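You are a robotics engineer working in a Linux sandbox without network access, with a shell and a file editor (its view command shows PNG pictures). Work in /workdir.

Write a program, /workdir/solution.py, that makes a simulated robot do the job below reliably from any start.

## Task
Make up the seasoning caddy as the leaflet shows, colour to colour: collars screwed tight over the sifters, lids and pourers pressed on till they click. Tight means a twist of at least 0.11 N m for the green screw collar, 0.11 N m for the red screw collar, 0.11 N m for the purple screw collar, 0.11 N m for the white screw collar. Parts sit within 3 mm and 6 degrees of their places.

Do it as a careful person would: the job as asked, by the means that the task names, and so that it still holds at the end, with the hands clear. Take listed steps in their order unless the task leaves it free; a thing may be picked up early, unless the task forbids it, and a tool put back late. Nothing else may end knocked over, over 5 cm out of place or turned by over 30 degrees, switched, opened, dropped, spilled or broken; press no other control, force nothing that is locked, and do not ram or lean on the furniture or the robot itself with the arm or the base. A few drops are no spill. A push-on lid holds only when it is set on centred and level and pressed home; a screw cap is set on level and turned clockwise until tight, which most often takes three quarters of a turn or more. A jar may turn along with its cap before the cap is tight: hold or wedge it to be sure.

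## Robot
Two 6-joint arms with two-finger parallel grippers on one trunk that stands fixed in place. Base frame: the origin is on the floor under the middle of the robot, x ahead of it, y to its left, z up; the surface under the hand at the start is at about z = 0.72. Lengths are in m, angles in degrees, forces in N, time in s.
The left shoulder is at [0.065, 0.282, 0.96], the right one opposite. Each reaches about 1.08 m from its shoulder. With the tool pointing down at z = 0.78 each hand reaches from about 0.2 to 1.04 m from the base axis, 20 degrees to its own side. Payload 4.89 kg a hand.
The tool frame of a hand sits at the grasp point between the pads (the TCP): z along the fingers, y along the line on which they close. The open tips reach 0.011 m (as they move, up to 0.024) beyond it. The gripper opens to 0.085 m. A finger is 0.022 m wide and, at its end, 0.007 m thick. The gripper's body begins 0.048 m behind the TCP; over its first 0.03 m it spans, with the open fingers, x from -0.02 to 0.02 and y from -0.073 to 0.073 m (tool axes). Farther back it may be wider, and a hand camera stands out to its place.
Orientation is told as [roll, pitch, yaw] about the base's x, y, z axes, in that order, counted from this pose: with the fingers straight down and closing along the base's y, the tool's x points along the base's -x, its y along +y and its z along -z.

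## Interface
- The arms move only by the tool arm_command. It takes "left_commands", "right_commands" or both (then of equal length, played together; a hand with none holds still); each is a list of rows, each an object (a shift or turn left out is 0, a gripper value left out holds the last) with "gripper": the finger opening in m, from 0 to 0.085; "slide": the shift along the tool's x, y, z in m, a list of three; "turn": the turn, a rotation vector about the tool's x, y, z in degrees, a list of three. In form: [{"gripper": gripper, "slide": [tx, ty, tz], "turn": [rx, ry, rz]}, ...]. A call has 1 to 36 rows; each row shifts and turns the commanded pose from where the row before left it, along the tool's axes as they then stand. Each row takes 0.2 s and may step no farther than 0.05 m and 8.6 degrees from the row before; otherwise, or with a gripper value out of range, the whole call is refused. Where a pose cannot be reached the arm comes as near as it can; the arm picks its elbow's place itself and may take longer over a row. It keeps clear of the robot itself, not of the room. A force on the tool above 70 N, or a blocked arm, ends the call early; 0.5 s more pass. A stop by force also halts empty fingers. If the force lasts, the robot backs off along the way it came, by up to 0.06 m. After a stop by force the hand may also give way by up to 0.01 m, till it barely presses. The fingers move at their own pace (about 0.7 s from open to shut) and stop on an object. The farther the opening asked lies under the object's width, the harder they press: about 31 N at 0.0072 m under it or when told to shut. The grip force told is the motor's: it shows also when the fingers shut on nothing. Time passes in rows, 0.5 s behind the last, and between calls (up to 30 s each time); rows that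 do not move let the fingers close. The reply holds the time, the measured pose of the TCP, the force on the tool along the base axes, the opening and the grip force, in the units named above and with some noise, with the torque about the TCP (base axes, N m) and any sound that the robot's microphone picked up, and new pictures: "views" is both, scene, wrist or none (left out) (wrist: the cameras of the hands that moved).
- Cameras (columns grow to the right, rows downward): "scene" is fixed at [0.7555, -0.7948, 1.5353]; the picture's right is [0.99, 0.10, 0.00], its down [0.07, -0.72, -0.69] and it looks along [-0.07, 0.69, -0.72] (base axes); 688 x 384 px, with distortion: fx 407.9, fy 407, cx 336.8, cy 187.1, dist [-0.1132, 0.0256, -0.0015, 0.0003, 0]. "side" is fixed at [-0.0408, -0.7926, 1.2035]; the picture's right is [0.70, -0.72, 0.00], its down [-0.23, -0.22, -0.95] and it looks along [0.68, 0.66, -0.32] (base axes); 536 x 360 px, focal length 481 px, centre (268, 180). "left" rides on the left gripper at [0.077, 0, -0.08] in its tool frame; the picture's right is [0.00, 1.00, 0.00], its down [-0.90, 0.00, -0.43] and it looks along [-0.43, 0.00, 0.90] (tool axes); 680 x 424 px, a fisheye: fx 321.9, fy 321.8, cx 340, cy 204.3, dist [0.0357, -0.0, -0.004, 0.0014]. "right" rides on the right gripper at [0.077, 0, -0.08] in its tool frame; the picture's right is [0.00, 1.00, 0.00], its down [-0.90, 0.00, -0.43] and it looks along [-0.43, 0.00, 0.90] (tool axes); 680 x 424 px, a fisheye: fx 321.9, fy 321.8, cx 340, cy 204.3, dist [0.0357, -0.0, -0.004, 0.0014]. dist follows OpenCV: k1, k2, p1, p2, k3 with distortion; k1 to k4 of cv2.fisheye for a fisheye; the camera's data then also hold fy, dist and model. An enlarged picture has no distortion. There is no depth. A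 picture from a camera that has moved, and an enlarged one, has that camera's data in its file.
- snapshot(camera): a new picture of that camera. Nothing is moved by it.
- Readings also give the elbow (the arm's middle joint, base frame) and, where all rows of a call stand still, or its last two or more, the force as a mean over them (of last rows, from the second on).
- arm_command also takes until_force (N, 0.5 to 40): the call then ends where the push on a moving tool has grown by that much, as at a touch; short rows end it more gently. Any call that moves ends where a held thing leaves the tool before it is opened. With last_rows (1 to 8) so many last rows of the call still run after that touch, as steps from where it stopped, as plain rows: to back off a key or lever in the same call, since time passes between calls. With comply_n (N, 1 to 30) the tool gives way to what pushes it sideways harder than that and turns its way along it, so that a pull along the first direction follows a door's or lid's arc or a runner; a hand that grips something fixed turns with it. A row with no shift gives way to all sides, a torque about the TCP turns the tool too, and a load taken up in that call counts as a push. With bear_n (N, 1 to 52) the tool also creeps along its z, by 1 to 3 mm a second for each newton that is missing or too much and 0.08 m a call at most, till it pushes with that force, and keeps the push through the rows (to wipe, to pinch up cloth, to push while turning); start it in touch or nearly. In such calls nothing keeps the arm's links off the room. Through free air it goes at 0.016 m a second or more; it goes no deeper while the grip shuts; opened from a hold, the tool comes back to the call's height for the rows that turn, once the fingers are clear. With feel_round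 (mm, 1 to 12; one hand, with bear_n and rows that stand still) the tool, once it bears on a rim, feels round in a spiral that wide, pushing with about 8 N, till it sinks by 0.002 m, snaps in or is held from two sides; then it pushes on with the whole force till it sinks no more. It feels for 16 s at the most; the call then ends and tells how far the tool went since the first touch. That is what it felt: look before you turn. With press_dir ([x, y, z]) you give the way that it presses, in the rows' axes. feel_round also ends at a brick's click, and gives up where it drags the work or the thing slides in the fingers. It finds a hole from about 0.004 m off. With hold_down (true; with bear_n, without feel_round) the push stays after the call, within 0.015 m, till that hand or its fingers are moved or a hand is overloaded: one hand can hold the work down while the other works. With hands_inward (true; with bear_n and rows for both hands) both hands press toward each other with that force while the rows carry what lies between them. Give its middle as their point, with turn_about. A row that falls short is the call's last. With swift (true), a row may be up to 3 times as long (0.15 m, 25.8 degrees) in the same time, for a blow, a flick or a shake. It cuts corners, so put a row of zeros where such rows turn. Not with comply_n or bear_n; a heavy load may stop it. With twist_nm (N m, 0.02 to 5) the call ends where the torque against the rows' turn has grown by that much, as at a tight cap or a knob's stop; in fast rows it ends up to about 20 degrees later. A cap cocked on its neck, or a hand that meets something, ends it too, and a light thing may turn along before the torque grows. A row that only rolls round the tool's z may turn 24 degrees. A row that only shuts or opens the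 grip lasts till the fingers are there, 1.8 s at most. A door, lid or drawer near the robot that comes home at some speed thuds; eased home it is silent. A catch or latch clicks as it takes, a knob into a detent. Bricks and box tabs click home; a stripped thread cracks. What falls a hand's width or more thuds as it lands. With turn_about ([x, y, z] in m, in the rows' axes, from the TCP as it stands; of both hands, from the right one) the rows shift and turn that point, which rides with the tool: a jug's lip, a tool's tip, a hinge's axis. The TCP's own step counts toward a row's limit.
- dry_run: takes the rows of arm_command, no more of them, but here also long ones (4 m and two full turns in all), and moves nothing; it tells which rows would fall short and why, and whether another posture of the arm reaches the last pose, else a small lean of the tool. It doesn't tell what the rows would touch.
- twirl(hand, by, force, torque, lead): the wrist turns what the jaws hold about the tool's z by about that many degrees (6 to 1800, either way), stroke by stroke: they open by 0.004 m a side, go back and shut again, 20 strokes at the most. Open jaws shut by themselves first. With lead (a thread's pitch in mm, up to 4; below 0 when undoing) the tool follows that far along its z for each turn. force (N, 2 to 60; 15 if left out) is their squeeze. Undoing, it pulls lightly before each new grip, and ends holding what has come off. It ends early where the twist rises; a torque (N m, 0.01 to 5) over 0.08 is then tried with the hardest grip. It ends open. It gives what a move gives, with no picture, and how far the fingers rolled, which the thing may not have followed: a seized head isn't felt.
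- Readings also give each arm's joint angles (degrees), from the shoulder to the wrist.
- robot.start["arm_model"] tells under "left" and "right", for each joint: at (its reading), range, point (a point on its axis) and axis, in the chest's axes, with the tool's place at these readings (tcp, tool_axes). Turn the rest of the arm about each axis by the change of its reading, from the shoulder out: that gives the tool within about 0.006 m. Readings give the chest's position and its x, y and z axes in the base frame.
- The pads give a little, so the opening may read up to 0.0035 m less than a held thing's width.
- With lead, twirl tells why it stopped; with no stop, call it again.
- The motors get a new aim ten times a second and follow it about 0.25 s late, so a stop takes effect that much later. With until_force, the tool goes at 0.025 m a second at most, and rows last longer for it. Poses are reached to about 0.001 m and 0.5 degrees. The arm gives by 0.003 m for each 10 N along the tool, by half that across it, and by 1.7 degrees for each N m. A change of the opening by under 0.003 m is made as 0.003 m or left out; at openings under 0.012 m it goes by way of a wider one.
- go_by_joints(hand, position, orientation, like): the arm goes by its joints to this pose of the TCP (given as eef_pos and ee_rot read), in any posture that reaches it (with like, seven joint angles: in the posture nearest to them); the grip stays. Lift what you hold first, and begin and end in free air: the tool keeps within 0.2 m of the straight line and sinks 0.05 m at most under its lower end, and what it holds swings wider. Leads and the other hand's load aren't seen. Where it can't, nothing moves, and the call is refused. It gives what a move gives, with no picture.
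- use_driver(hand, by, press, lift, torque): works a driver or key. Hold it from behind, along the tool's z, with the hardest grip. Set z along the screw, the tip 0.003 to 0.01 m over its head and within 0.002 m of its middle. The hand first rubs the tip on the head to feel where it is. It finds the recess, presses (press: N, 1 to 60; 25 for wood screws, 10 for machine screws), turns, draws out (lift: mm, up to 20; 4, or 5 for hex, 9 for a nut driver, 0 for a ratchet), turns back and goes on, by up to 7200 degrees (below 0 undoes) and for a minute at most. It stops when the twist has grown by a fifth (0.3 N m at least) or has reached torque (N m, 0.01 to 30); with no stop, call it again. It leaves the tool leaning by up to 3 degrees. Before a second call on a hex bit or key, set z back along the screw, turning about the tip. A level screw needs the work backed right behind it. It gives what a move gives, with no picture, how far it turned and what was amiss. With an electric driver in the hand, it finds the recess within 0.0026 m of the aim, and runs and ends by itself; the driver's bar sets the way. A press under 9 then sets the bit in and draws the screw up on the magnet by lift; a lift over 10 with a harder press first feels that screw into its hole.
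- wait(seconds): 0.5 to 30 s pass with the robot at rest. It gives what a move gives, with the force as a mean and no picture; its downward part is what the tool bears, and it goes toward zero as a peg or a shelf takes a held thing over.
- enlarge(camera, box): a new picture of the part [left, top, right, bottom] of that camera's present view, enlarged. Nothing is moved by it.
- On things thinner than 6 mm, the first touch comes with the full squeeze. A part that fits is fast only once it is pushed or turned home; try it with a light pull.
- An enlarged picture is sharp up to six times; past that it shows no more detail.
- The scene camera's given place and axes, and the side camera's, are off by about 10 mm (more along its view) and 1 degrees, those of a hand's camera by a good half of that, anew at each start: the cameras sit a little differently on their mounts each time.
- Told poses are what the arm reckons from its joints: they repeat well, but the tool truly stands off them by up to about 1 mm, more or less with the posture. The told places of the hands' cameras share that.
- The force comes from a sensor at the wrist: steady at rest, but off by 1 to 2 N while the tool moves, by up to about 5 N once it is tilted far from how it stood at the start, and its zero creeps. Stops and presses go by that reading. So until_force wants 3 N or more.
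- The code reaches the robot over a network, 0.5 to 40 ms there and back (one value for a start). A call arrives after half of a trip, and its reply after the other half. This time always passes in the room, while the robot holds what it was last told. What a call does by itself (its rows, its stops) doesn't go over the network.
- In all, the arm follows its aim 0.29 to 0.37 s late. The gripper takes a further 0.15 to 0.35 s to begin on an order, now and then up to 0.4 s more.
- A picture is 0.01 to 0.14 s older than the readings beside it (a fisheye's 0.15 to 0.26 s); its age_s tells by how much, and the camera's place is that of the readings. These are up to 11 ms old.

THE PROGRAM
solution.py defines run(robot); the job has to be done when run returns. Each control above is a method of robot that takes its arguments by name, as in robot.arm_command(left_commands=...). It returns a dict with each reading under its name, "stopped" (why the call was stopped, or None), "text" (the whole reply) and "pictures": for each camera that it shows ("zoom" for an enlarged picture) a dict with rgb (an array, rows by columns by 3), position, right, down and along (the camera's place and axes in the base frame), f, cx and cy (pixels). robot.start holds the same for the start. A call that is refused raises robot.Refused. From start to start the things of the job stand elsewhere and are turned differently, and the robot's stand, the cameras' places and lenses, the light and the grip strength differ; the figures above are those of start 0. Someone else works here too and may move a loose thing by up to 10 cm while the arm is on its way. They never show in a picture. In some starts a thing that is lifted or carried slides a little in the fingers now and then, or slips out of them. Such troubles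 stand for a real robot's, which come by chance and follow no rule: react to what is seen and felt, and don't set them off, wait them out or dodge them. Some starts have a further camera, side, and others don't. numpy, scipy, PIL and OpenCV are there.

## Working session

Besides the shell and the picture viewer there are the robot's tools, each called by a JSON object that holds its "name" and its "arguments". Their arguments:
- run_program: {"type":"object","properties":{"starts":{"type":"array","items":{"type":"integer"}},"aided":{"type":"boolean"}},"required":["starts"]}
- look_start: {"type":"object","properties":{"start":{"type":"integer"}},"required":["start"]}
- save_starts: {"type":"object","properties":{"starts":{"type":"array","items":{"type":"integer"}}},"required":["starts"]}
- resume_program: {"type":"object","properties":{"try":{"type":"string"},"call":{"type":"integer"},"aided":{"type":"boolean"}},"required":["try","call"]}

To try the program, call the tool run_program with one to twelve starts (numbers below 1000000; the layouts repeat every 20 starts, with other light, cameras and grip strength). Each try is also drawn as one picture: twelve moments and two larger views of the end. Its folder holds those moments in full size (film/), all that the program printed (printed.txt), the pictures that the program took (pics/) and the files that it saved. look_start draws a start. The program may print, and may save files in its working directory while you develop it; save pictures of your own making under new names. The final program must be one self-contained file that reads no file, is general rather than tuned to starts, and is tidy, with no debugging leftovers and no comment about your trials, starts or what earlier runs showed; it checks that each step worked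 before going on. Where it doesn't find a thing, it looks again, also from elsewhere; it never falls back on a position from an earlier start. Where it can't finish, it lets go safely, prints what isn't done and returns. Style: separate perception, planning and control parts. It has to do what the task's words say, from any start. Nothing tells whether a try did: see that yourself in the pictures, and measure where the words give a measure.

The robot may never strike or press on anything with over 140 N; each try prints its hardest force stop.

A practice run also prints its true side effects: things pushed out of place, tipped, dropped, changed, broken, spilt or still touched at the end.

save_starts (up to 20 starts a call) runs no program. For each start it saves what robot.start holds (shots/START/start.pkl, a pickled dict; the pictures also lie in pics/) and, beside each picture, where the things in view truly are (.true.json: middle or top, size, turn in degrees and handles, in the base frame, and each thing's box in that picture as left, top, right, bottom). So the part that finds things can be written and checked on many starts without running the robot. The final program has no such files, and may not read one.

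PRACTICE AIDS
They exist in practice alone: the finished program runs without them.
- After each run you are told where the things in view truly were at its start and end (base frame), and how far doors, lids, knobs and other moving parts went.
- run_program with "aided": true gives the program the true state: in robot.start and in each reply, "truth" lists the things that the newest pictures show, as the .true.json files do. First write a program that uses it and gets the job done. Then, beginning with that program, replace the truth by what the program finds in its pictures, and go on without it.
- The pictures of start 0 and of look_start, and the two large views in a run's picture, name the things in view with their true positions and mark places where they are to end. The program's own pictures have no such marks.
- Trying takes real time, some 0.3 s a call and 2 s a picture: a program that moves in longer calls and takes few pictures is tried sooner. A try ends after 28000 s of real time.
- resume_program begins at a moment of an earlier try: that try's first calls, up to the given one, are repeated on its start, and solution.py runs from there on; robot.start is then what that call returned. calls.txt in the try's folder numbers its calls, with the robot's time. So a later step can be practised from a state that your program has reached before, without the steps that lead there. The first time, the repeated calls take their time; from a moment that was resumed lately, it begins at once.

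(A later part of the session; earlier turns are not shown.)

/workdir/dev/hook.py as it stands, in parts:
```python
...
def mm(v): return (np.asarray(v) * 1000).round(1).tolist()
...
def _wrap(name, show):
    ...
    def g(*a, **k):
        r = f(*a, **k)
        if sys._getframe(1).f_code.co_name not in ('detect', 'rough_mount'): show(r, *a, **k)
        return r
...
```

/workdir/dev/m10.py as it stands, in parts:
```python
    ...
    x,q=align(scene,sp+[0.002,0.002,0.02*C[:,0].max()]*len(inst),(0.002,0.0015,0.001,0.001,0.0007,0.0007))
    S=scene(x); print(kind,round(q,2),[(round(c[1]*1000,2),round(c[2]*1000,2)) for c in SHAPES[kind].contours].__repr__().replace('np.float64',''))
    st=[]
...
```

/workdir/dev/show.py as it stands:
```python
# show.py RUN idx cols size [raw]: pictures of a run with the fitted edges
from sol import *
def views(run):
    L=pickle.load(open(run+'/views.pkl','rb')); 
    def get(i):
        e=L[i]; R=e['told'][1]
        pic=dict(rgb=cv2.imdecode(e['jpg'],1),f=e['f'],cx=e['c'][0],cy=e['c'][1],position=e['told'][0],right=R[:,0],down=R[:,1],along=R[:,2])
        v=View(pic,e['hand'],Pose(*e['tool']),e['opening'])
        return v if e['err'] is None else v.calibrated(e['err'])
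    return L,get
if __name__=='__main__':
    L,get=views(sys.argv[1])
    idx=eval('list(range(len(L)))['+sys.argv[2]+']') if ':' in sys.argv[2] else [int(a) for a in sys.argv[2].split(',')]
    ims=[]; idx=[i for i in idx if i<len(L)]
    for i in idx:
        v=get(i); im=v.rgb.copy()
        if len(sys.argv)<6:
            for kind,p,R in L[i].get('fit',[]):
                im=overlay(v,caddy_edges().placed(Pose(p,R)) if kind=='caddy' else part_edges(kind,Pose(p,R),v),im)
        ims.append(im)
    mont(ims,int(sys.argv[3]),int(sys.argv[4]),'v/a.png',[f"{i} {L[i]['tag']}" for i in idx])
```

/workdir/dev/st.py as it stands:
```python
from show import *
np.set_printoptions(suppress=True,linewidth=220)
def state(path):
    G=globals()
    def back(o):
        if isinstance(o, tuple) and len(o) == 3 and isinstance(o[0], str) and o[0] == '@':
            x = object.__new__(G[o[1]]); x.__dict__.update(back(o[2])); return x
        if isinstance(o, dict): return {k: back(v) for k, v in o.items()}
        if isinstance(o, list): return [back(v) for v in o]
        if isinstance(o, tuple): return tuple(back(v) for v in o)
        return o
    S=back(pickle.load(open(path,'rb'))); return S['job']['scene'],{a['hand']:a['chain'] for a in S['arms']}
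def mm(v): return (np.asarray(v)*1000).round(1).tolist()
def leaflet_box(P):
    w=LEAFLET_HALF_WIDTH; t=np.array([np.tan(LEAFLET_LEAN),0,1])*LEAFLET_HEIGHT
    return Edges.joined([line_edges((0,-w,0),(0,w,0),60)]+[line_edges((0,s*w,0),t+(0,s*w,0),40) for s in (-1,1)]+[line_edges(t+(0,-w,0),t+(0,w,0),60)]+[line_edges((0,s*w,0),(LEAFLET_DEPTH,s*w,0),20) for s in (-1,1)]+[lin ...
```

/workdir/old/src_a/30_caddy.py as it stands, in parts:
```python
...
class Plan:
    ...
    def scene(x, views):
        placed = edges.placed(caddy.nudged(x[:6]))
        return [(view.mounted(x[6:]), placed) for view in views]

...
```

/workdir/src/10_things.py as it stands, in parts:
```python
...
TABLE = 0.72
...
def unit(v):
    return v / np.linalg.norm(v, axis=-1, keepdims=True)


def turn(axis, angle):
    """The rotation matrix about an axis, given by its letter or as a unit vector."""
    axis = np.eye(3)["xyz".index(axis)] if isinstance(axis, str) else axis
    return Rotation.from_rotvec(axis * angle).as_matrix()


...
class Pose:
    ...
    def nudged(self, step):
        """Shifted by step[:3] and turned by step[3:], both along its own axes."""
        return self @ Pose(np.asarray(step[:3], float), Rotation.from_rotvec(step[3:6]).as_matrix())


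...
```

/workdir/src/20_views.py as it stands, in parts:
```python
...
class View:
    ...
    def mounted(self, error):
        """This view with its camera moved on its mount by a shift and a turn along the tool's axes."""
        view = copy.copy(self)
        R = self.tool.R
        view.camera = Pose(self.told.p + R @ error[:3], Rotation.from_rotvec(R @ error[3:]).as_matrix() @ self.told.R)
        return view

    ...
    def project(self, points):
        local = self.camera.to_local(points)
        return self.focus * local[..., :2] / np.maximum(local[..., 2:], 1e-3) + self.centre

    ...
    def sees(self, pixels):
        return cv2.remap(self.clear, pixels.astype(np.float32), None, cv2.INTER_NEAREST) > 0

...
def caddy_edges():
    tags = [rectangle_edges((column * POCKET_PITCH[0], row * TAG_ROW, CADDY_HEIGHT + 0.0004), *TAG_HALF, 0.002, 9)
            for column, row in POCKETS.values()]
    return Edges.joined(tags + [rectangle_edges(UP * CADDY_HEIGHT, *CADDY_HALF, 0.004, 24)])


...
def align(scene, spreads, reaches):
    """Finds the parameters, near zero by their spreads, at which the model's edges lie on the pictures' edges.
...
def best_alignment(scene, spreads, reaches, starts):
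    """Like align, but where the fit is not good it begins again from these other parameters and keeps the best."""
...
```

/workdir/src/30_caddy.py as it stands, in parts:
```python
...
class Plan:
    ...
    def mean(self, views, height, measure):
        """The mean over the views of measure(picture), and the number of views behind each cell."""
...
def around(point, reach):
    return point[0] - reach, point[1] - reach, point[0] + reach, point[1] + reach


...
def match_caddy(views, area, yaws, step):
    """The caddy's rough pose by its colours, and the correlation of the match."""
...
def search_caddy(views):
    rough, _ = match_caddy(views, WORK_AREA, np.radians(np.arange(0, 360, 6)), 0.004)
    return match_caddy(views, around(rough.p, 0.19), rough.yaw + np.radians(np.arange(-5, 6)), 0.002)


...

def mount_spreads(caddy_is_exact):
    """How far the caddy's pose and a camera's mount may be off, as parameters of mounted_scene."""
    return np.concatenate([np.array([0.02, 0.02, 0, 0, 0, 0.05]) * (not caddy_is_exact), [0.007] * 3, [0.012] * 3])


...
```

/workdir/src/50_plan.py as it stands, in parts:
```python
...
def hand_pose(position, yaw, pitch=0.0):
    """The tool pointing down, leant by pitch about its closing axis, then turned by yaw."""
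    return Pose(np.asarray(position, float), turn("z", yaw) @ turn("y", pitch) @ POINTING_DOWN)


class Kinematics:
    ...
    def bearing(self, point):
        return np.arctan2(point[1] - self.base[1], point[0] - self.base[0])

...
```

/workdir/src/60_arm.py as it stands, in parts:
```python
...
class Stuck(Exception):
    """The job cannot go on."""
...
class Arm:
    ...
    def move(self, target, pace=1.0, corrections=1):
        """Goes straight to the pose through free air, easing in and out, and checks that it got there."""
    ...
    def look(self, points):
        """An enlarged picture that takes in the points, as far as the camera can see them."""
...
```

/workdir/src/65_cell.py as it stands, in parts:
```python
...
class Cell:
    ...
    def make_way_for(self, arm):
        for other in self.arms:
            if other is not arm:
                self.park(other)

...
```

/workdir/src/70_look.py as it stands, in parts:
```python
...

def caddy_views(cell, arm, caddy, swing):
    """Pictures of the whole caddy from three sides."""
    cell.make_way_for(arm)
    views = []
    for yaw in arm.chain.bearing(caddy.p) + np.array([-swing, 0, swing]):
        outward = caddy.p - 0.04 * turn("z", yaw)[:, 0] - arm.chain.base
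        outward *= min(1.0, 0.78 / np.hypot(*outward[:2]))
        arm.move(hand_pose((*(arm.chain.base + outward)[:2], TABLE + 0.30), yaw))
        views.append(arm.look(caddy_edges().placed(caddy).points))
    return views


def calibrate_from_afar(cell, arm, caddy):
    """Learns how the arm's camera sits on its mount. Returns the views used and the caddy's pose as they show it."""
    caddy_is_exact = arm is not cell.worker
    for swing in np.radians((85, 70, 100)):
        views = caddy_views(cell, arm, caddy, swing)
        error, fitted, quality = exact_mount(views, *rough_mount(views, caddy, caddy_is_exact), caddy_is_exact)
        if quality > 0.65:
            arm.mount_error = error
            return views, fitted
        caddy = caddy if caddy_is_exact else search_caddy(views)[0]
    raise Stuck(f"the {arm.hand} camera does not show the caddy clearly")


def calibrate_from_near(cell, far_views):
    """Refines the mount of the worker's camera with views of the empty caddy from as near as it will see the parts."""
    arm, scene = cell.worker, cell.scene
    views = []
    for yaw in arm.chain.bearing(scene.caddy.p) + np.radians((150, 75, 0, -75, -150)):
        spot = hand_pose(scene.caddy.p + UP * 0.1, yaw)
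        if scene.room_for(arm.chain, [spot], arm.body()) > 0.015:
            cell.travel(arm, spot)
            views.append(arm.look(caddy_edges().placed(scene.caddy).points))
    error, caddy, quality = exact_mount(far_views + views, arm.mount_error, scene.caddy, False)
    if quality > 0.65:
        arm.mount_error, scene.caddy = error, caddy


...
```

View /workdir/v/a.png

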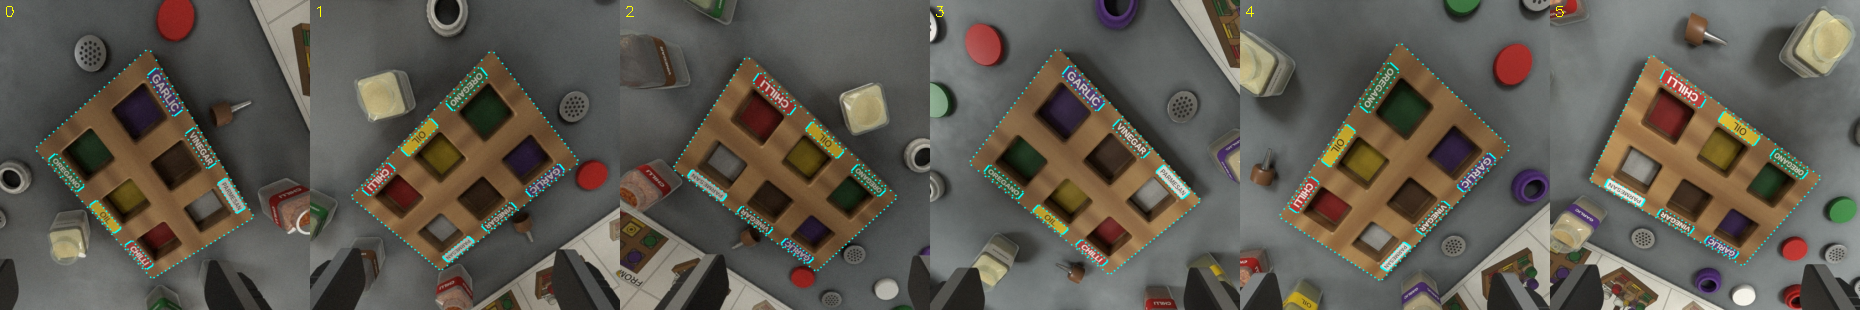

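```bash
cd /workdir; python3 - <<'E'
def sub(p,a,b,n=1):
    s=open(p).read(); assert s.count(a)>=1,(p,a); open(p,'w').write(s.replace(a,b))
def cut(p,a,b,new):
    s=open(p).read(); i=s.index(a); j=s.index(b,i) if b else len(s); open(p,'w').write(s[:i]+new+s[j:])
cut('src/30_caddy.py','def mount_spreads(',None,'''MOUNT_SPREADS = np.array([0.02, 0.02, 0, 0, 0, 0.05, 0.008, 0.008, 0.008, 0.012, 0.012, 0.012])


def mounted_scene(views, caddy, x):
    """The caddy's edges, nudged by x[:6], in views whose camera is moved on its mount by x[6:]."""
    placed = caddy_edges().placed(caddy.nudged(x[:6]))
    return [(view.mounted(x[6:]), placed) for view in views]


def caddy_in_picture(view, caddy):
    """The caddy's edges, placed so that they fit one view however its camera may be off."""
    rough, _ = match_caddy([view], around(caddy.p, 0.19), caddy.yaw + np.radians(np.arange(-4, 5)), 0.002)
    toward_eye = rough.R.T @ unit(view.camera.p - rough.p)
    starts = [np.append(distance * toward_eye, np.zeros(3)) for distance in (0.008, -0.008, 0.016, -0.016, 0.024, -0.024)]
    edges = caddy_edges()
    x, _ = best_alignment(lambda x: [(view, edges.placed(rough.nudged(x)))], (0.005, 0.005, 0.008, 0.01, 0.01, 0.02),
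                          (0.004, 0.003, 0.003, 0.002, 0.002, 0.001, 0.001), starts)
    return edges.placed(rough.nudged(x))


def rough_mount(views, caddy):
    """Roughly how a hand's camera sits on its mount, and the caddy's pose, from views that each show all of it."""
    seen = [view.project(caddy_in_picture(view, caddy).points[::16]) for view in views]

    def misfit(scaled):
        pairs = mounted_scene(views, caddy, scaled * MOUNT_SPREADS)
        gaps = [view.project(placed.points[::16]) - pixels for (view, placed), pixels in zip(pairs, seen)]
        return np.concatenate([np.ravel(gaps) / 2, scaled])

    x = least_squares(misfit, np.zeros(len(MOUNT_SPREADS)), loss="soft_l1").x * MOUNT_SPREADS
    return x[6:], caddy.nudged(x[:6])


def exact_mount(views, error, caddy):
    """Refines a mount's error and the caddy's pose by the caddy's edges. Also returns the quality of the fit."""
    start = np.concatenate([np.zeros(6), error])
    x, quality = align(lambda x: mounted_scene(views, caddy, start + x), MOUNT_SPREADS, (0.003, 0.002, 0.0015, 0.0015))
    return error + x[6:], caddy.nudged(x[:6]), quality


''')
cut('src/70_look.py','def caddy_views(','def calibrate_from_near','''def caddy_views(cell, arm, caddy, swing):
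    """Pictures of the whole caddy with the hand turned either way, and with it shifted to either side."""
    cell.make_way_for(arm)
    views = []
    for twist, aside in ((-swing, 0), (0, -0.11), (0, 0.11), (swing, 0)):
        yaw = arm.chain.bearing(caddy.p) + twist
        outward = caddy.p + turn("z", yaw) @ (-0.04, aside, 0) - arm.chain.base
        outward *= min(1.0, 0.78 / np.hypot(*outward[:2]))
        arm.move(hand_pose((*(arm.chain.base + outward)[:2], TABLE + 0.31), yaw))
        views.append(arm.look(caddy_edges().placed(caddy).points))
    return views


def calibrate_from_afar(cell, arm, caddy):
    """Learns how the arm's camera sits on its mount. Returns the views used and the caddy's pose as they show it."""
    for swing in np.radians((85, 70, 100)):
        views = caddy_views(cell, arm, caddy, swing)
        error, fitted, quality = exact_mount(views, *rough_mount(views, caddy))
        if quality > 0.7:
            arm.mount_error = error
            return views, fitted
        caddy = search_caddy(views[-2:])[0]
    raise Stuck(f"the {arm.hand} camera does not show the caddy clearly")


''')
sub('src/70_look.py','arm.mount_error, scene.caddy, False)','arm.mount_error, scene.caddy)')
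sub('dev/hook.py',"('detect', 'rough_mount')","('detect',)")
E
cat > dev/m17.py <<'E'
from st import *
for s in (13,16,2):
    L,get=views(f'runs/021_start{s}'); S=[get(i) for i in range(15)]; c=search_caddy(S)[0]
    for hand,idx in (('right',range(15,18)),('left',range(18,21))):
        V=[get(i) for i in idx]; O=[v for v in S if v.hand==hand and v.sees(v.project(caddy_edges().placed(c).points)[None]).mean()>.95]
        for W in (V,V+O[:2]):
            e2,c2,q=exact_mount(W,*rough_mount(W,c)); print(s,hand,len(W),mm(e2[:3]),np.degrees(e2[3:]).round(2),mm(c2.p),np.degrees(c2.yaw).round(2),round(q,2))
E
PYTHONPATH=$PYTHONPATH:dev python3 dev/m17.py | sed 's/np.float64//g'; sed -n '/first_survey/,$p' runs/021_start0/trace.txt | grep -E "^#|loose" | cut -c1-700 | sed -E 's/[a-z]* ?(jar|lid|collar|sifter) [-0-9. ]*//g; s/'"''"', //g' | head -20
```

```text
13 right 3 [3.6, -2.7, -2.0] [ 0.02 -0.51  0.27] [665.5, -150.5, 720.0] -89.58 0.96
13 right 4 [3.3, -1.3, -2.2] [ 0.04 -0.44  0.92] [665.5, -150.6, 720.0] -90.22 0.97
13 left 3 [-1.1, 2.6, -6.9] [ 0.22  0.03 -0.23] [664.9, -149.6, 720.0] -89.93 0.93
13 left 3 [-1.1, 2.6, -6.9] [ 0.22  0.03 -0.23] [664.9, -149.6, 720.0] -89.93 0.93
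16 right 3 [-2.2, -4.3, -3.2] [-0.32  0.05 -0.23] [515.0, -150.1, 720.0] -89.67 0.95
16 right 4 [-2.2, -3.5, -3.2] [-0.32  0.05  0.21] [515.0, -150.1, 720.0] -90.11 0.94
16 left 3 [-3.2, 2.5, 3.4] [ 0.21  0.02 -0.  ] [514.3, -150.7, 720.0] -89.85 0.95
16 left 3 [-3.2, 2.5, 3.4] [ 0.21  0.02 -0.  ] [514.3, -150.7, 720.0] -89.85 0.95
2 right 3 [-1.8, 3.5, 2.3] [-0.07  0.19 -0.23] [615.7, -200.3, 720.0] -89.83 0.96
2 right 5 [-1.7, 4.2, 2.3] [-0.03  0.17 -0.01] [615.7, -200.3, 720.0] -90.05 0.95
2 left 3 [-11.1, -5.6, 10.5] [-0.22  0.27 -0.21] [615.0, -199.9, 720.0] -89.75 0.94
2 left 3 [-11.1, -5.6, 10.5] [-0.22  0.27 -0.21] [615.0, -199.9, 720.0] -89.75 0.94
# 0.0 first_survey
  loose 19 ['yellow cruet 0.653 -0.413 0.86', 'brown cruet 0.879 -0.444 0.79', 'yellow pourer(l) 0.750 0.088 0.74']
# 176.2 fill cruet brown
# 176.2 take right brown cruet ([879.0, -443.8, 803.5], 26, 'lean', 0)
# 205.1 recover the caddy is not where it was
# 206.4 find_caddy
# 237.3 fill cruet yellow
# 237.3 take right yellow cruet ([652.7, -413.0, 803.5], -1, 'lean', 0)
# 273.3 fill pourer brown
# 273.3 survey_again (0.03, 0.08)
  loose 17 ['yellow pourer(l) 0.750 0.088 0.74']
# 345.7 survey_again (-0.04, -0.07)
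  loose 17 ['yellow pourer(l) 0.746 0.087 0.81', '']
# 440.8 withdraw
```

```bash
cd /workdir && wc -l src/*.py && ls && cat build.sh
```

```text
   16 src/00_head.py
  196 src/10_things.py
  217 src/20_views.py
  148 src/30_caddy.py
  288 src/40_detect.py
  304 src/50_plan.py
  158 src/60_arm.py
   57 src/65_cell.py
  186 src/70_look.py
   87 src/75_handle.py
  201 src/80_seat.py
   81 src/90_job.py
 1939 total
build.sh
dev
old
pics
runs
shots
solution.py
src
start0
v
#!/bin/bash
# build.sh            -> final solution.py ; build.sh dev/x.py ... -> solution.py with these dev files appended
cd /workdir; cat src/*.py "$@" > solution.py; python3 -m py_compile solution.py && rm -rf __pycache__
```

```bash
cd /workdir && cat src/00_head.py src/10_things.py src/20_views.py
```

```text
"""Makes up the seasoning caddy in the leaflet's order.

Jars go into their pockets, then come sifters, screw collars and lids, then the cruets and their pourers.
The file has five parts: what the things look like, perception, planning, control, and the job itself.
Lengths are in metres and angles in radians unless a name or a robot call says otherwise.
"""
import copy
import itertools
import re
from dataclasses import dataclass, field

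import cv2
import numpy as np
from scipy.optimize import least_squares, linear_sum_assignment
from scipy.spatial.transform import Rotation

# ======================================================================================================================
# The things
# ======================================================================================================================

TABLE = 0.72
UP = np.array([0.0, 0.0, 1.0])
WORK_AREA = (0.18, -0.70, 1.02, 0.42)  # least x, least y, greatest x, greatest y

CADDY_HALF = (0.131, 0.089)
CADDY_HEIGHT = 0.038
POCKET_PITCH = (0.082, 0.041)
POCKET_HALF = 0.0253
POCKET_FLOOR = 0.010
TAG_ROW = 0.0785
TAG_HALF = (0.028, 0.007)
POCKETS = {"purple": (-1, 1), "brown": (0, 1), "white": (1, 1), "green": (-1, -1), "yellow": (0, -1), "red": (1, -1)}

LEAFLET_HALF_WIDTH = 0.21
LEAFLET_HEIGHT = 0.27
LEAFLET_LEAN = np.radians(30)
LEAFLET_DEPTH = 0.19  # from its lower edge to the wall that it stands against

SHAKER_COLOURS = ("white", "purple", "red", "green")
CRUET_COLOURS = ("brown", "yellow")
PAINT = {"white": (225, 225, 222), "purple": (105, 58, 150), "red": (200, 48, 42), "green": (52, 130, 66),
         "yellow": (226, 192, 45), "brown": (135, 84, 50), "oak": (180, 125, 75), "grey": (130, 130, 130)}

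THREAD_PITCH = 0.003
THREAD_TRAVEL = 0.006  # from where a collar first rests on its jar to where it is tight
STEPS = ("jar", "sifter", "collar", "lid", "cruet", "pourer")
BASE_OF = {"sifter": "jar", "collar": "sifter", "lid": "collar", "pourer": "cruet"}
SEAT_HEIGHTS = {"sifter": 0.078, "collar": -0.002, "lid": 0.016, "pourer": 0.112}  # of its foot over its base's foot


@dataclass(frozen=True)
class Shape:
    """A kind of part as it stands upright, measured from the middle of its foot.

    A contour is (square or not, height, half width, side); side 1 shows only toward the camera, 0 shows all round.
    The hull is made of rings given in the same way, without the side.
    """
    height: float
    radius: float
    contours: tuple
    hull: tuple
    colours: tuple
    square: bool = False


POURER_CAP = 0.0202
GLASS_CORNER = 0.0075
LABELS = {"jar": (0.035, 0.055), "cruet": (0.038, 0.058)}
SHAPES = {
    "jar": Shape(0.086, 0.024,
                 ((False, 0.086, 0.0159, 0), (False, 0.086, 0.0189, 0), (True, 0.0618, 0.0217, 0),
                  (True, 0.0561, 0.024, 1), (True, 0.034, 0.024, 1), (True, 0.0015, 0.024, 1)),
                 ((True, 0, 0.024), (True, 0.033, 0.024), (True, 0.066, 0.024), (False, 0.086, 0.0195)),
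                 SHAKER_COLOURS, True),
    "cruet": Shape(0.126, 0.024,
                   ((False, 0.126, 0.0075, 0), (False, 0.1254, 0.0102, 0), (False, 0.1118, 0.0135, 0),
                    (True, 0.0795, 0.0217, 0), (True, 0.0596, 0.024, 1), (True, 0.0375, 0.024, 1), (True, 0.0012, 0.024, 1)),
                   ((True, 0, 0.024), (True, 0.045, 0.024), (True, 0.089, 0.024), (False, 0.126, 0.011)),
                   CRUET_COLOURS, True),
    "sifter": Shape(0.011, 0.019, ((False, 0.0105, 0.01865, 0),),
                    ((False, 0, 0.0148), (False, 0.008, 0.0194), (False, 0.011, 0.0194)), ("grey",)),
    "collar": Shape(0.022, 0.0235,
                    ((False, 0.022, 0.0145, 0), (False, 0.022, 0.01735, 0), (False, 0.0159, 0.02295, 0),
                     (False, 0.0, 0.0232, 1)),
                    ((False, 0, 0.024), (False, 0.016, 0.024), (False, 0.022, 0.0185)), SHAKER_COLOURS),
    "lid": Shape(0.011, 0.0215, ((False, 0.0109, 0.02055, 0), (False, -0.0004, 0.0214, 1)),
                 ((False, 0, 0.022), (False, 0.011, 0.022)), SHAKER_COLOURS),
    "pourer": Shape(0.0485, 0.014, ((False, POURER_CAP, 0.0118, 0), (False, 0.0177, 0.014, 0), (False, 0.0, 0.014, 1)),
                    ((False, 0, 0.0145), (False, POURER_CAP, 0.0145), (False, 0.0485, 0.003)), CRUET_COLOURS),
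}


def unit(v):
    return v / np.linalg.norm(v, axis=-1, keepdims=True)


def turn(axis, angle):
    """The rotation matrix about an axis, given by its letter or as a unit vector."""
    axis = np.eye(3)["xyz".index(axis)] if isinstance(axis, str) else axis
    return Rotation.from_rotvec(axis * angle).as_matrix()


def wrap(angle, period=2 * np.pi):
    return (angle + period / 2) % period - period / 2


@dataclass
class Pose:
    p: np.ndarray
    R: np.ndarray = field(default_factory=lambda: np.eye(3))

    @staticmethod
    def flat(x, y, z=TABLE, yaw=0.0):
        return Pose(np.array([x, y, z], float), turn("z", yaw))

    @property
    def yaw(self):
        return np.arctan2(-self.R[0, 1], self.R[1, 1])

    def __matmul__(self, other):
        return Pose(self.p + self.R @ other.p, self.R @ other.R)

    def inverse(self):
        return Pose(-self.R.T @ self.p, self.R.T)

    def to_world(self, points):
        return np.asarray(points) @ self.R.T + self.p

    def to_local(self, points):
        return (np.asarray(points) - self.p) @ self.R

    def shifted(self, shift):
        return Pose(self.p + shift, self.R)

    def nudged(self, step):
        """Shifted by step[:3] and turned by step[3:], both along its own axes."""
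        return self @ Pose(np.asarray(step[:3], float), Rotation.from_rotvec(step[3:6]).as_matrix())


@dataclass(eq=False)
class Thing:
    kind: str
    colour: str
    pose: Pose
    score: float = 0.0

    @property
    def shape(self):
        return SHAPES[self.kind]

    @property
    def lying(self):
        return self.pose.R[2, 2] < 0.5

    @property
    def middle(self):
        return self.pose.to_world(UP * (POURER_CAP if self.kind == "pourer" else self.shape.height) / 2)

    def outline(self):
        """Points all round the part, in rings from its foot to its top."""
        angles = np.radians(np.arange(22.5 / 2, 360, 22.5))
        circle = np.stack([np.cos(angles), np.sin(angles), 0 * angles], 1)
        square = np.array([(x, y, 0) for x in (-1, -0.5, 0, 0.5, 1) for y in (-1, -0.5, 0, 0.5, 1) if 1 in (abs(x), abs(y))])
        return self.pose.to_world(np.concatenate([(square if is_square else circle) * half + UP * height
                                                  for is_square, height, half in self.shape.hull]))

    def at(self, pose):
        return Thing(self.kind, self.colour, pose, self.score)

    def resting(self, spot, R):
        """This part as it would rest on the table with its middle over the spot, turned to R."""
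        turned = self.at(Pose(np.zeros(3), R))
        return self.at(Pose(np.append(spot - turned.middle[:2], TABLE - turned.outline()[:, 2].min()), R))

    def __str__(self):
        return self.kind if self.kind == "sifter" else f"{self.colour} {self.kind}"


def lying_pose(x, y, heading):
    """The pose of a pourer on its side with its cap's middle at x, y and its spout toward the heading."""
    R = turn("z", heading) @ turn("y", np.pi / 2)
    return Pose(np.array([x, y, TABLE + SHAPES["pourer"].radius]) - R[:, 2] * POURER_CAP / 2, R)


def pocket_pose(caddy, colour):
    column, row = POCKETS[colour]
    return caddy @ Pose(np.array([column * POCKET_PITCH[0], row * POCKET_PITCH[1], POCKET_FLOOR]))


CAMERA_IN_TOOL = Pose(np.array([0.077, 0.0, -0.08]), turn("y", np.radians(-25.5)) @ turn("z", np.pi / 2))
PALM = np.array([(-0.02, -0.04, -0.06), (0.02, 0.04, -0.048)])


def hand_boxes(opening):
    """The hand as boxes (low corner, high corner) in the tool frame; the first four are the fingers."""
    half = opening / 2
    tip = fingertip(opening)
    right = [((-0.011, half, tip - 0.032), (0.011, half + 0.009, tip)),
             ((-0.014, half - 0.004, tip - 0.052), (0.014, half + 0.024, tip - 0.032)),
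             ((-0.020, 0.0, -0.095), (0.020, max(half + 0.032, 0.066), tip - 0.048))]
    boxes = []
    for low, high in right:
        boxes += [(low, high), ((low[0], -high[1], low[2]), (high[0], -low[1], high[2]))]
    boxes += [((-0.056, -0.040, -0.21), (0.040, 0.040, -0.075)), ((0.040, -0.016, -0.125), (0.102, 0.016, -0.075))]
    return np.array(boxes)


def fingertip(opening):
    """How far the fingertips reach beyond the TCP: their linkage carries them forward as they close."""
    return np.sqrt(0.0575 ** 2 - (opening / 2 - 0.0057) ** 2) - 0.033


# ======================================================================================================================
# Perception: pictures and edge fitting
# ======================================================================================================================

class View:
    """An enlarged picture of a hand's camera, with the camera's pose and a mask of what the fingers hide."""

    def __init__(self, picture, hand, tool, opening):
        self.hand, self.tool, self.opening = hand, tool, opening
        self.rgb = picture["rgb"]
        self.focus, self.centre = picture["f"], np.array([picture["cx"], picture["cy"]])
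        self.camera = self.told = tool @ CAMERA_IN_TOOL
        self.smooth = cv2.GaussianBlur(self.rgb.astype(np.float32), (0, 0), 1.2)
        self.clear = self.finger_mask(0.010)

    def mounted(self, error):
        """This view with its camera moved on its mount by a shift and a turn along the tool's axes."""
        view = copy.copy(self)
        R = self.tool.R
        view.camera = Pose(self.told.p + R @ error[:3], Rotation.from_rotvec(R @ error[3:]).as_matrix() @ self.told.R)
        return view

    def calibrated(self, error):
        view = self.mounted(error)
        view.clear = view.finger_mask(0.0008)
        return view

    def finger_mask(self, margin):
        mask = np.ones(self.rgb.shape[:2], np.uint8)
        for low, high in [*hand_boxes(self.opening)[:4], PALM]:
            self.blank(mask, self.tool.to_world(list(itertools.product(*zip(low - margin, high + margin)))))
        mask[:3] = mask[-3:] = mask[:, :3] = mask[:, -3:] = 0
        return mask

    def blank(self, mask, points):
        cv2.fillConvexPoly(mask, cv2.convexHull(self.project(points).clip(-2e4, 2e4).astype(np.int32)), 0)

    def without(self, things):
        """This view with whatever these things hide masked out."""
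        view = copy.copy(self)
        view.clear = self.clear.copy()
        for thing in things:
            self.blank(view.clear, thing.outline())
        return view

    def project(self, points):
        local = self.camera.to_local(points)
        return self.focus * local[..., :2] / np.maximum(local[..., 2:], 1e-3) + self.centre

    def rays(self, pixels):
        slope = (np.asarray(pixels) - self.centre) / self.focus
        return unit(np.concatenate([slope, np.ones_like(slope[..., :1])], -1) @ self.camera.R.T)

    def colours(self, pixels):
        return cv2.remap(self.smooth, pixels.astype(np.float32), None, cv2.INTER_LINEAR, None, cv2.BORDER_REPLICATE)

    def sees(self, pixels):
        return cv2.remap(self.clear, pixels.astype(np.float32), None, cv2.INTER_NEAREST) > 0

    def pixels_per_metre(self, point):
        return self.focus / self.camera.to_local(point)[2]


@dataclass
class Edges:
    """Points on the edges of a model, their directions, and how much each one counts."""
    points: np.ndarray
    tangents: np.ndarray
    weights: np.ndarray

    @staticmethod
    def joined(parts):
        return Edges(*(np.concatenate([getattr(part, name) for part in parts])
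                       for name in ("points", "tangents", "weights")))

    def placed(self, pose):
        return Edges(pose.to_world(self.points), self.tangents @ pose.R.T, self.weights)


def line_edges(start, end, count):
    start, end = np.asarray(start, float), np.asarray(end, float)
    return Edges(np.linspace(start, end, count), np.tile(unit(end - start), (count, 1)), np.ones(count))


def rectangle_edges(middle, half_x, half_y, corner, count):
    sides = []
    for sign in (-1, 1):
        sides.append(line_edges((corner - half_x, sign * half_y, 0), (half_x - corner, sign * half_y, 0), count))
        sides.append(line_edges((sign * half_x, corner - half_y, 0), (sign * half_x, half_y - corner, 0), count))
    return Edges.joined(sides).placed(Pose(np.asarray(middle, float)))


def contour_edges(square, height, half):
    if square:
        return rectangle_edges(UP * height, half, half, 0.006, 14)
    angles = np.linspace(0, 2 * np.pi, 56, endpoint=False)
    outward = np.stack([np.cos(angles), np.sin(angles), 0 * angles], 1)
    return Edges(outward * half + UP * height, np.cross(UP, outward), np.ones(len(angles)))


def flank_edges(eye, low, high, low_radius, high_radius):
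    """The two outlines of a cone about the z axis, as seen from the eye."""
    lines = []
    for sign in (-1, 1):
        spread = np.arccos(min(1.0, low_radius / np.hypot(eye[0], eye[1])))
        angle = np.arctan2(eye[1], eye[0]) + sign * spread
        outward = np.array([np.cos(angle), np.sin(angle), 0])
        lines.append(line_edges(outward * low_radius + UP * low, outward * high_radius + UP * high, 14))
    return Edges.joined(lines)


def label_flanks(eye, low, high):
    """The left and right outlines of a label that runs round a square bottle, as seen from the eye."""
    inset = SHAPES["jar"].radius + 0.0002 - GLASS_CORNER
    lines = []
    for corner in itertools.product((-inset, inset), (-inset, inset), (0,)):
        both = flank_edges(eye - corner, low, high, GLASS_CORNER, GLASS_CORNER).placed(Pose(np.array(corner)))
        lines += [(both.points[0], both.points[13]), (both.points[14], both.points[27])]
    bearings = [wrap(np.arctan2(*(foot - eye)[1::-1]) - np.arctan2(-eye[1], -eye[0])) for foot, _ in lines]
    return Edges.joined([line_edges(*lines[pick(bearings)], 14) for pick in (np.argmin, np.argmax)])


def part_edges(kind, pose, view, above=-1.0):
    """The edges of a part that a view can show; contours lower than `above` are taken as hidden."""
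    eye = pose.to_local(view.camera.p)
    parts = []
    for square, height, half, side in SHAPES[kind].contours:
        if height < above:
            continue
        edges = contour_edges(square, height, half)
        outward = np.cross(edges.tangents, UP)
        outward *= np.sign((outward * edges.points).sum(1))[:, None]
        facing = (unit(eye - edges.points) * outward).sum(1)
        edges.weights = 1.0 * ((facing > 0.08) | (eye[2] < height if side else eye[2] > height))
        parts.append(edges)
    if kind in LABELS and above < LABELS[kind][0]:
        parts.append(label_flanks(eye, *LABELS[kind]))
        parts[-1].weights *= np.hypot(*eye[:2]) > 0.05
    if kind == "pourer":
        parts += [flank_edges(eye, 0.002, 0.016, 0.014, 0.014), flank_edges(eye, 0.028, 0.047, 0.0037, 0.0022)]
    return Edges.joined(parts).placed(pose)


def caddy_edges():
    tags = [rectangle_edges((column * POCKET_PITCH[0], row * TAG_ROW, CADDY_HEIGHT + 0.0004), *TAG_HALF, 0.002, 9)
            for column, row in POCKETS.values()]
    return Edges.joined(tags + [rectangle_edges(UP * CADDY_HEIGHT, *CADDY_HALF, 0.004, 24)])


def nearest_edges(view, edges, reach):
    """Searches across each projected model edge. Returns the picture's edge points, their normals and weights."""
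    pixels = view.project(edges.points)
    along = unit(view.project(edges.points + 1e-4 * edges.tangents) - pixels + 1e-9)
    across = along[:, ::-1] * (1, -1)
    offsets = np.arange(-round(reach) - 2, round(reach) + 3.0)
    line = pixels[:, None] + offsets[:, None] * across[:, None]
    profile = sum(view.colours(line + step * along[:, None]) for step in (-2.5, 0, 2.5)) / 3
    slope = np.linalg.norm(profile[:, 2:] - profile[:, :-2], axis=2)
    before, here, after, offsets = slope[:, :-2], slope[:, 1:-1], slope[:, 2:], offsets[2:-2]
    peaks = here * (here >= before) * (here >= after)
    best = np.argmax(np.sqrt(peaks) * np.exp(-(offsets / reach) ** 2), axis=1)
    a, b, c, peak = (values[np.arange(len(best)), best] for values in (before, here, after, peaks))
    shift = offsets[best] + np.clip(0.5 * (a - c) / np.minimum(a - 2 * b + c, -1e-6), -0.5, 0.5)
    found = pixels + shift[:, None] * across
    counts = edges.weights * (view.sees(pixels[None]) & view.sees(found[None]))[0]
    return found, across, counts * peak ** 2 / (peak ** 2 + 16), counts


def align(scene, spreads, reaches):
    """Finds the parameters, near zero by their spreads, at which the model's edges lie on the pictures' edges.

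    scene(parameters) gives pairs of a view and the edges in it. The reaches, in metres, narrow the search step by
    step. Also returns the share of the model's visible edges that the pictures bear out.
    """
    spreads = np.asarray(spreads, float)
    free = np.flatnonzero(spreads)
    x = np.zeros(len(spreads))
    for reach in reaches:
        pairs = scene(x)
        scales = [view.pixels_per_metre(edges.points.mean(0)) for view, edges in pairs]
        spans = [float(np.clip(reach * scale, 2, 60)) for scale in scales]
        found, across, weights, counts = map(np.concatenate, zip(*(
            nearest_edges(view, edges, span) for (view, edges), span in zip(pairs, spans))))
        spans = np.repeat(spans, [len(edges.points) for _, edges in pairs])

        def gaps(parameters):
            pixels = np.concatenate([view.project(edges.points) for view, edges in scene(parameters)])
            return ((pixels - found) * across).sum(1) / (0.3 * spans)

        gap = gaps(x)
        slopes = np.stack([(gaps(x + 0.01 * step) - gap) / 0.01 for step in np.diag(spreads)[free]], 1)
        step = np.zeros(len(free))
        for _ in range(6):
            trust = weights / (1 + (gap + slopes @ step) ** 2)
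            step = -np.linalg.solve(slopes.T @ (trust[:, None] * slopes) + np.eye(len(free)),
                                    slopes.T @ (trust * gap) + x[free] / spreads[free])
        x[free] += step * spreads[free]
    borne_out = weights * (abs(gap + slopes @ step) < 1.5)
    return x, borne_out.sum() / max(counts.sum(), 30)


def best_alignment(scene, spreads, reaches, starts):
    """Like align, but where the fit is not good it begins again from these other parameters and keeps the best."""
    best = align(scene, spreads, reaches)
    for start in starts:
        if best[1] > 0.8:
            break
        x, quality = align(lambda x: scene(start + x), spreads, reaches)
        if quality > best[1] + 0.04:
            best = (start + x, quality)
    return best


def ring_of_starts(distance):
    return [distance * turn("z", angle)[:, 0] for angle in np.radians(np.arange(0, 360, 45))]
```

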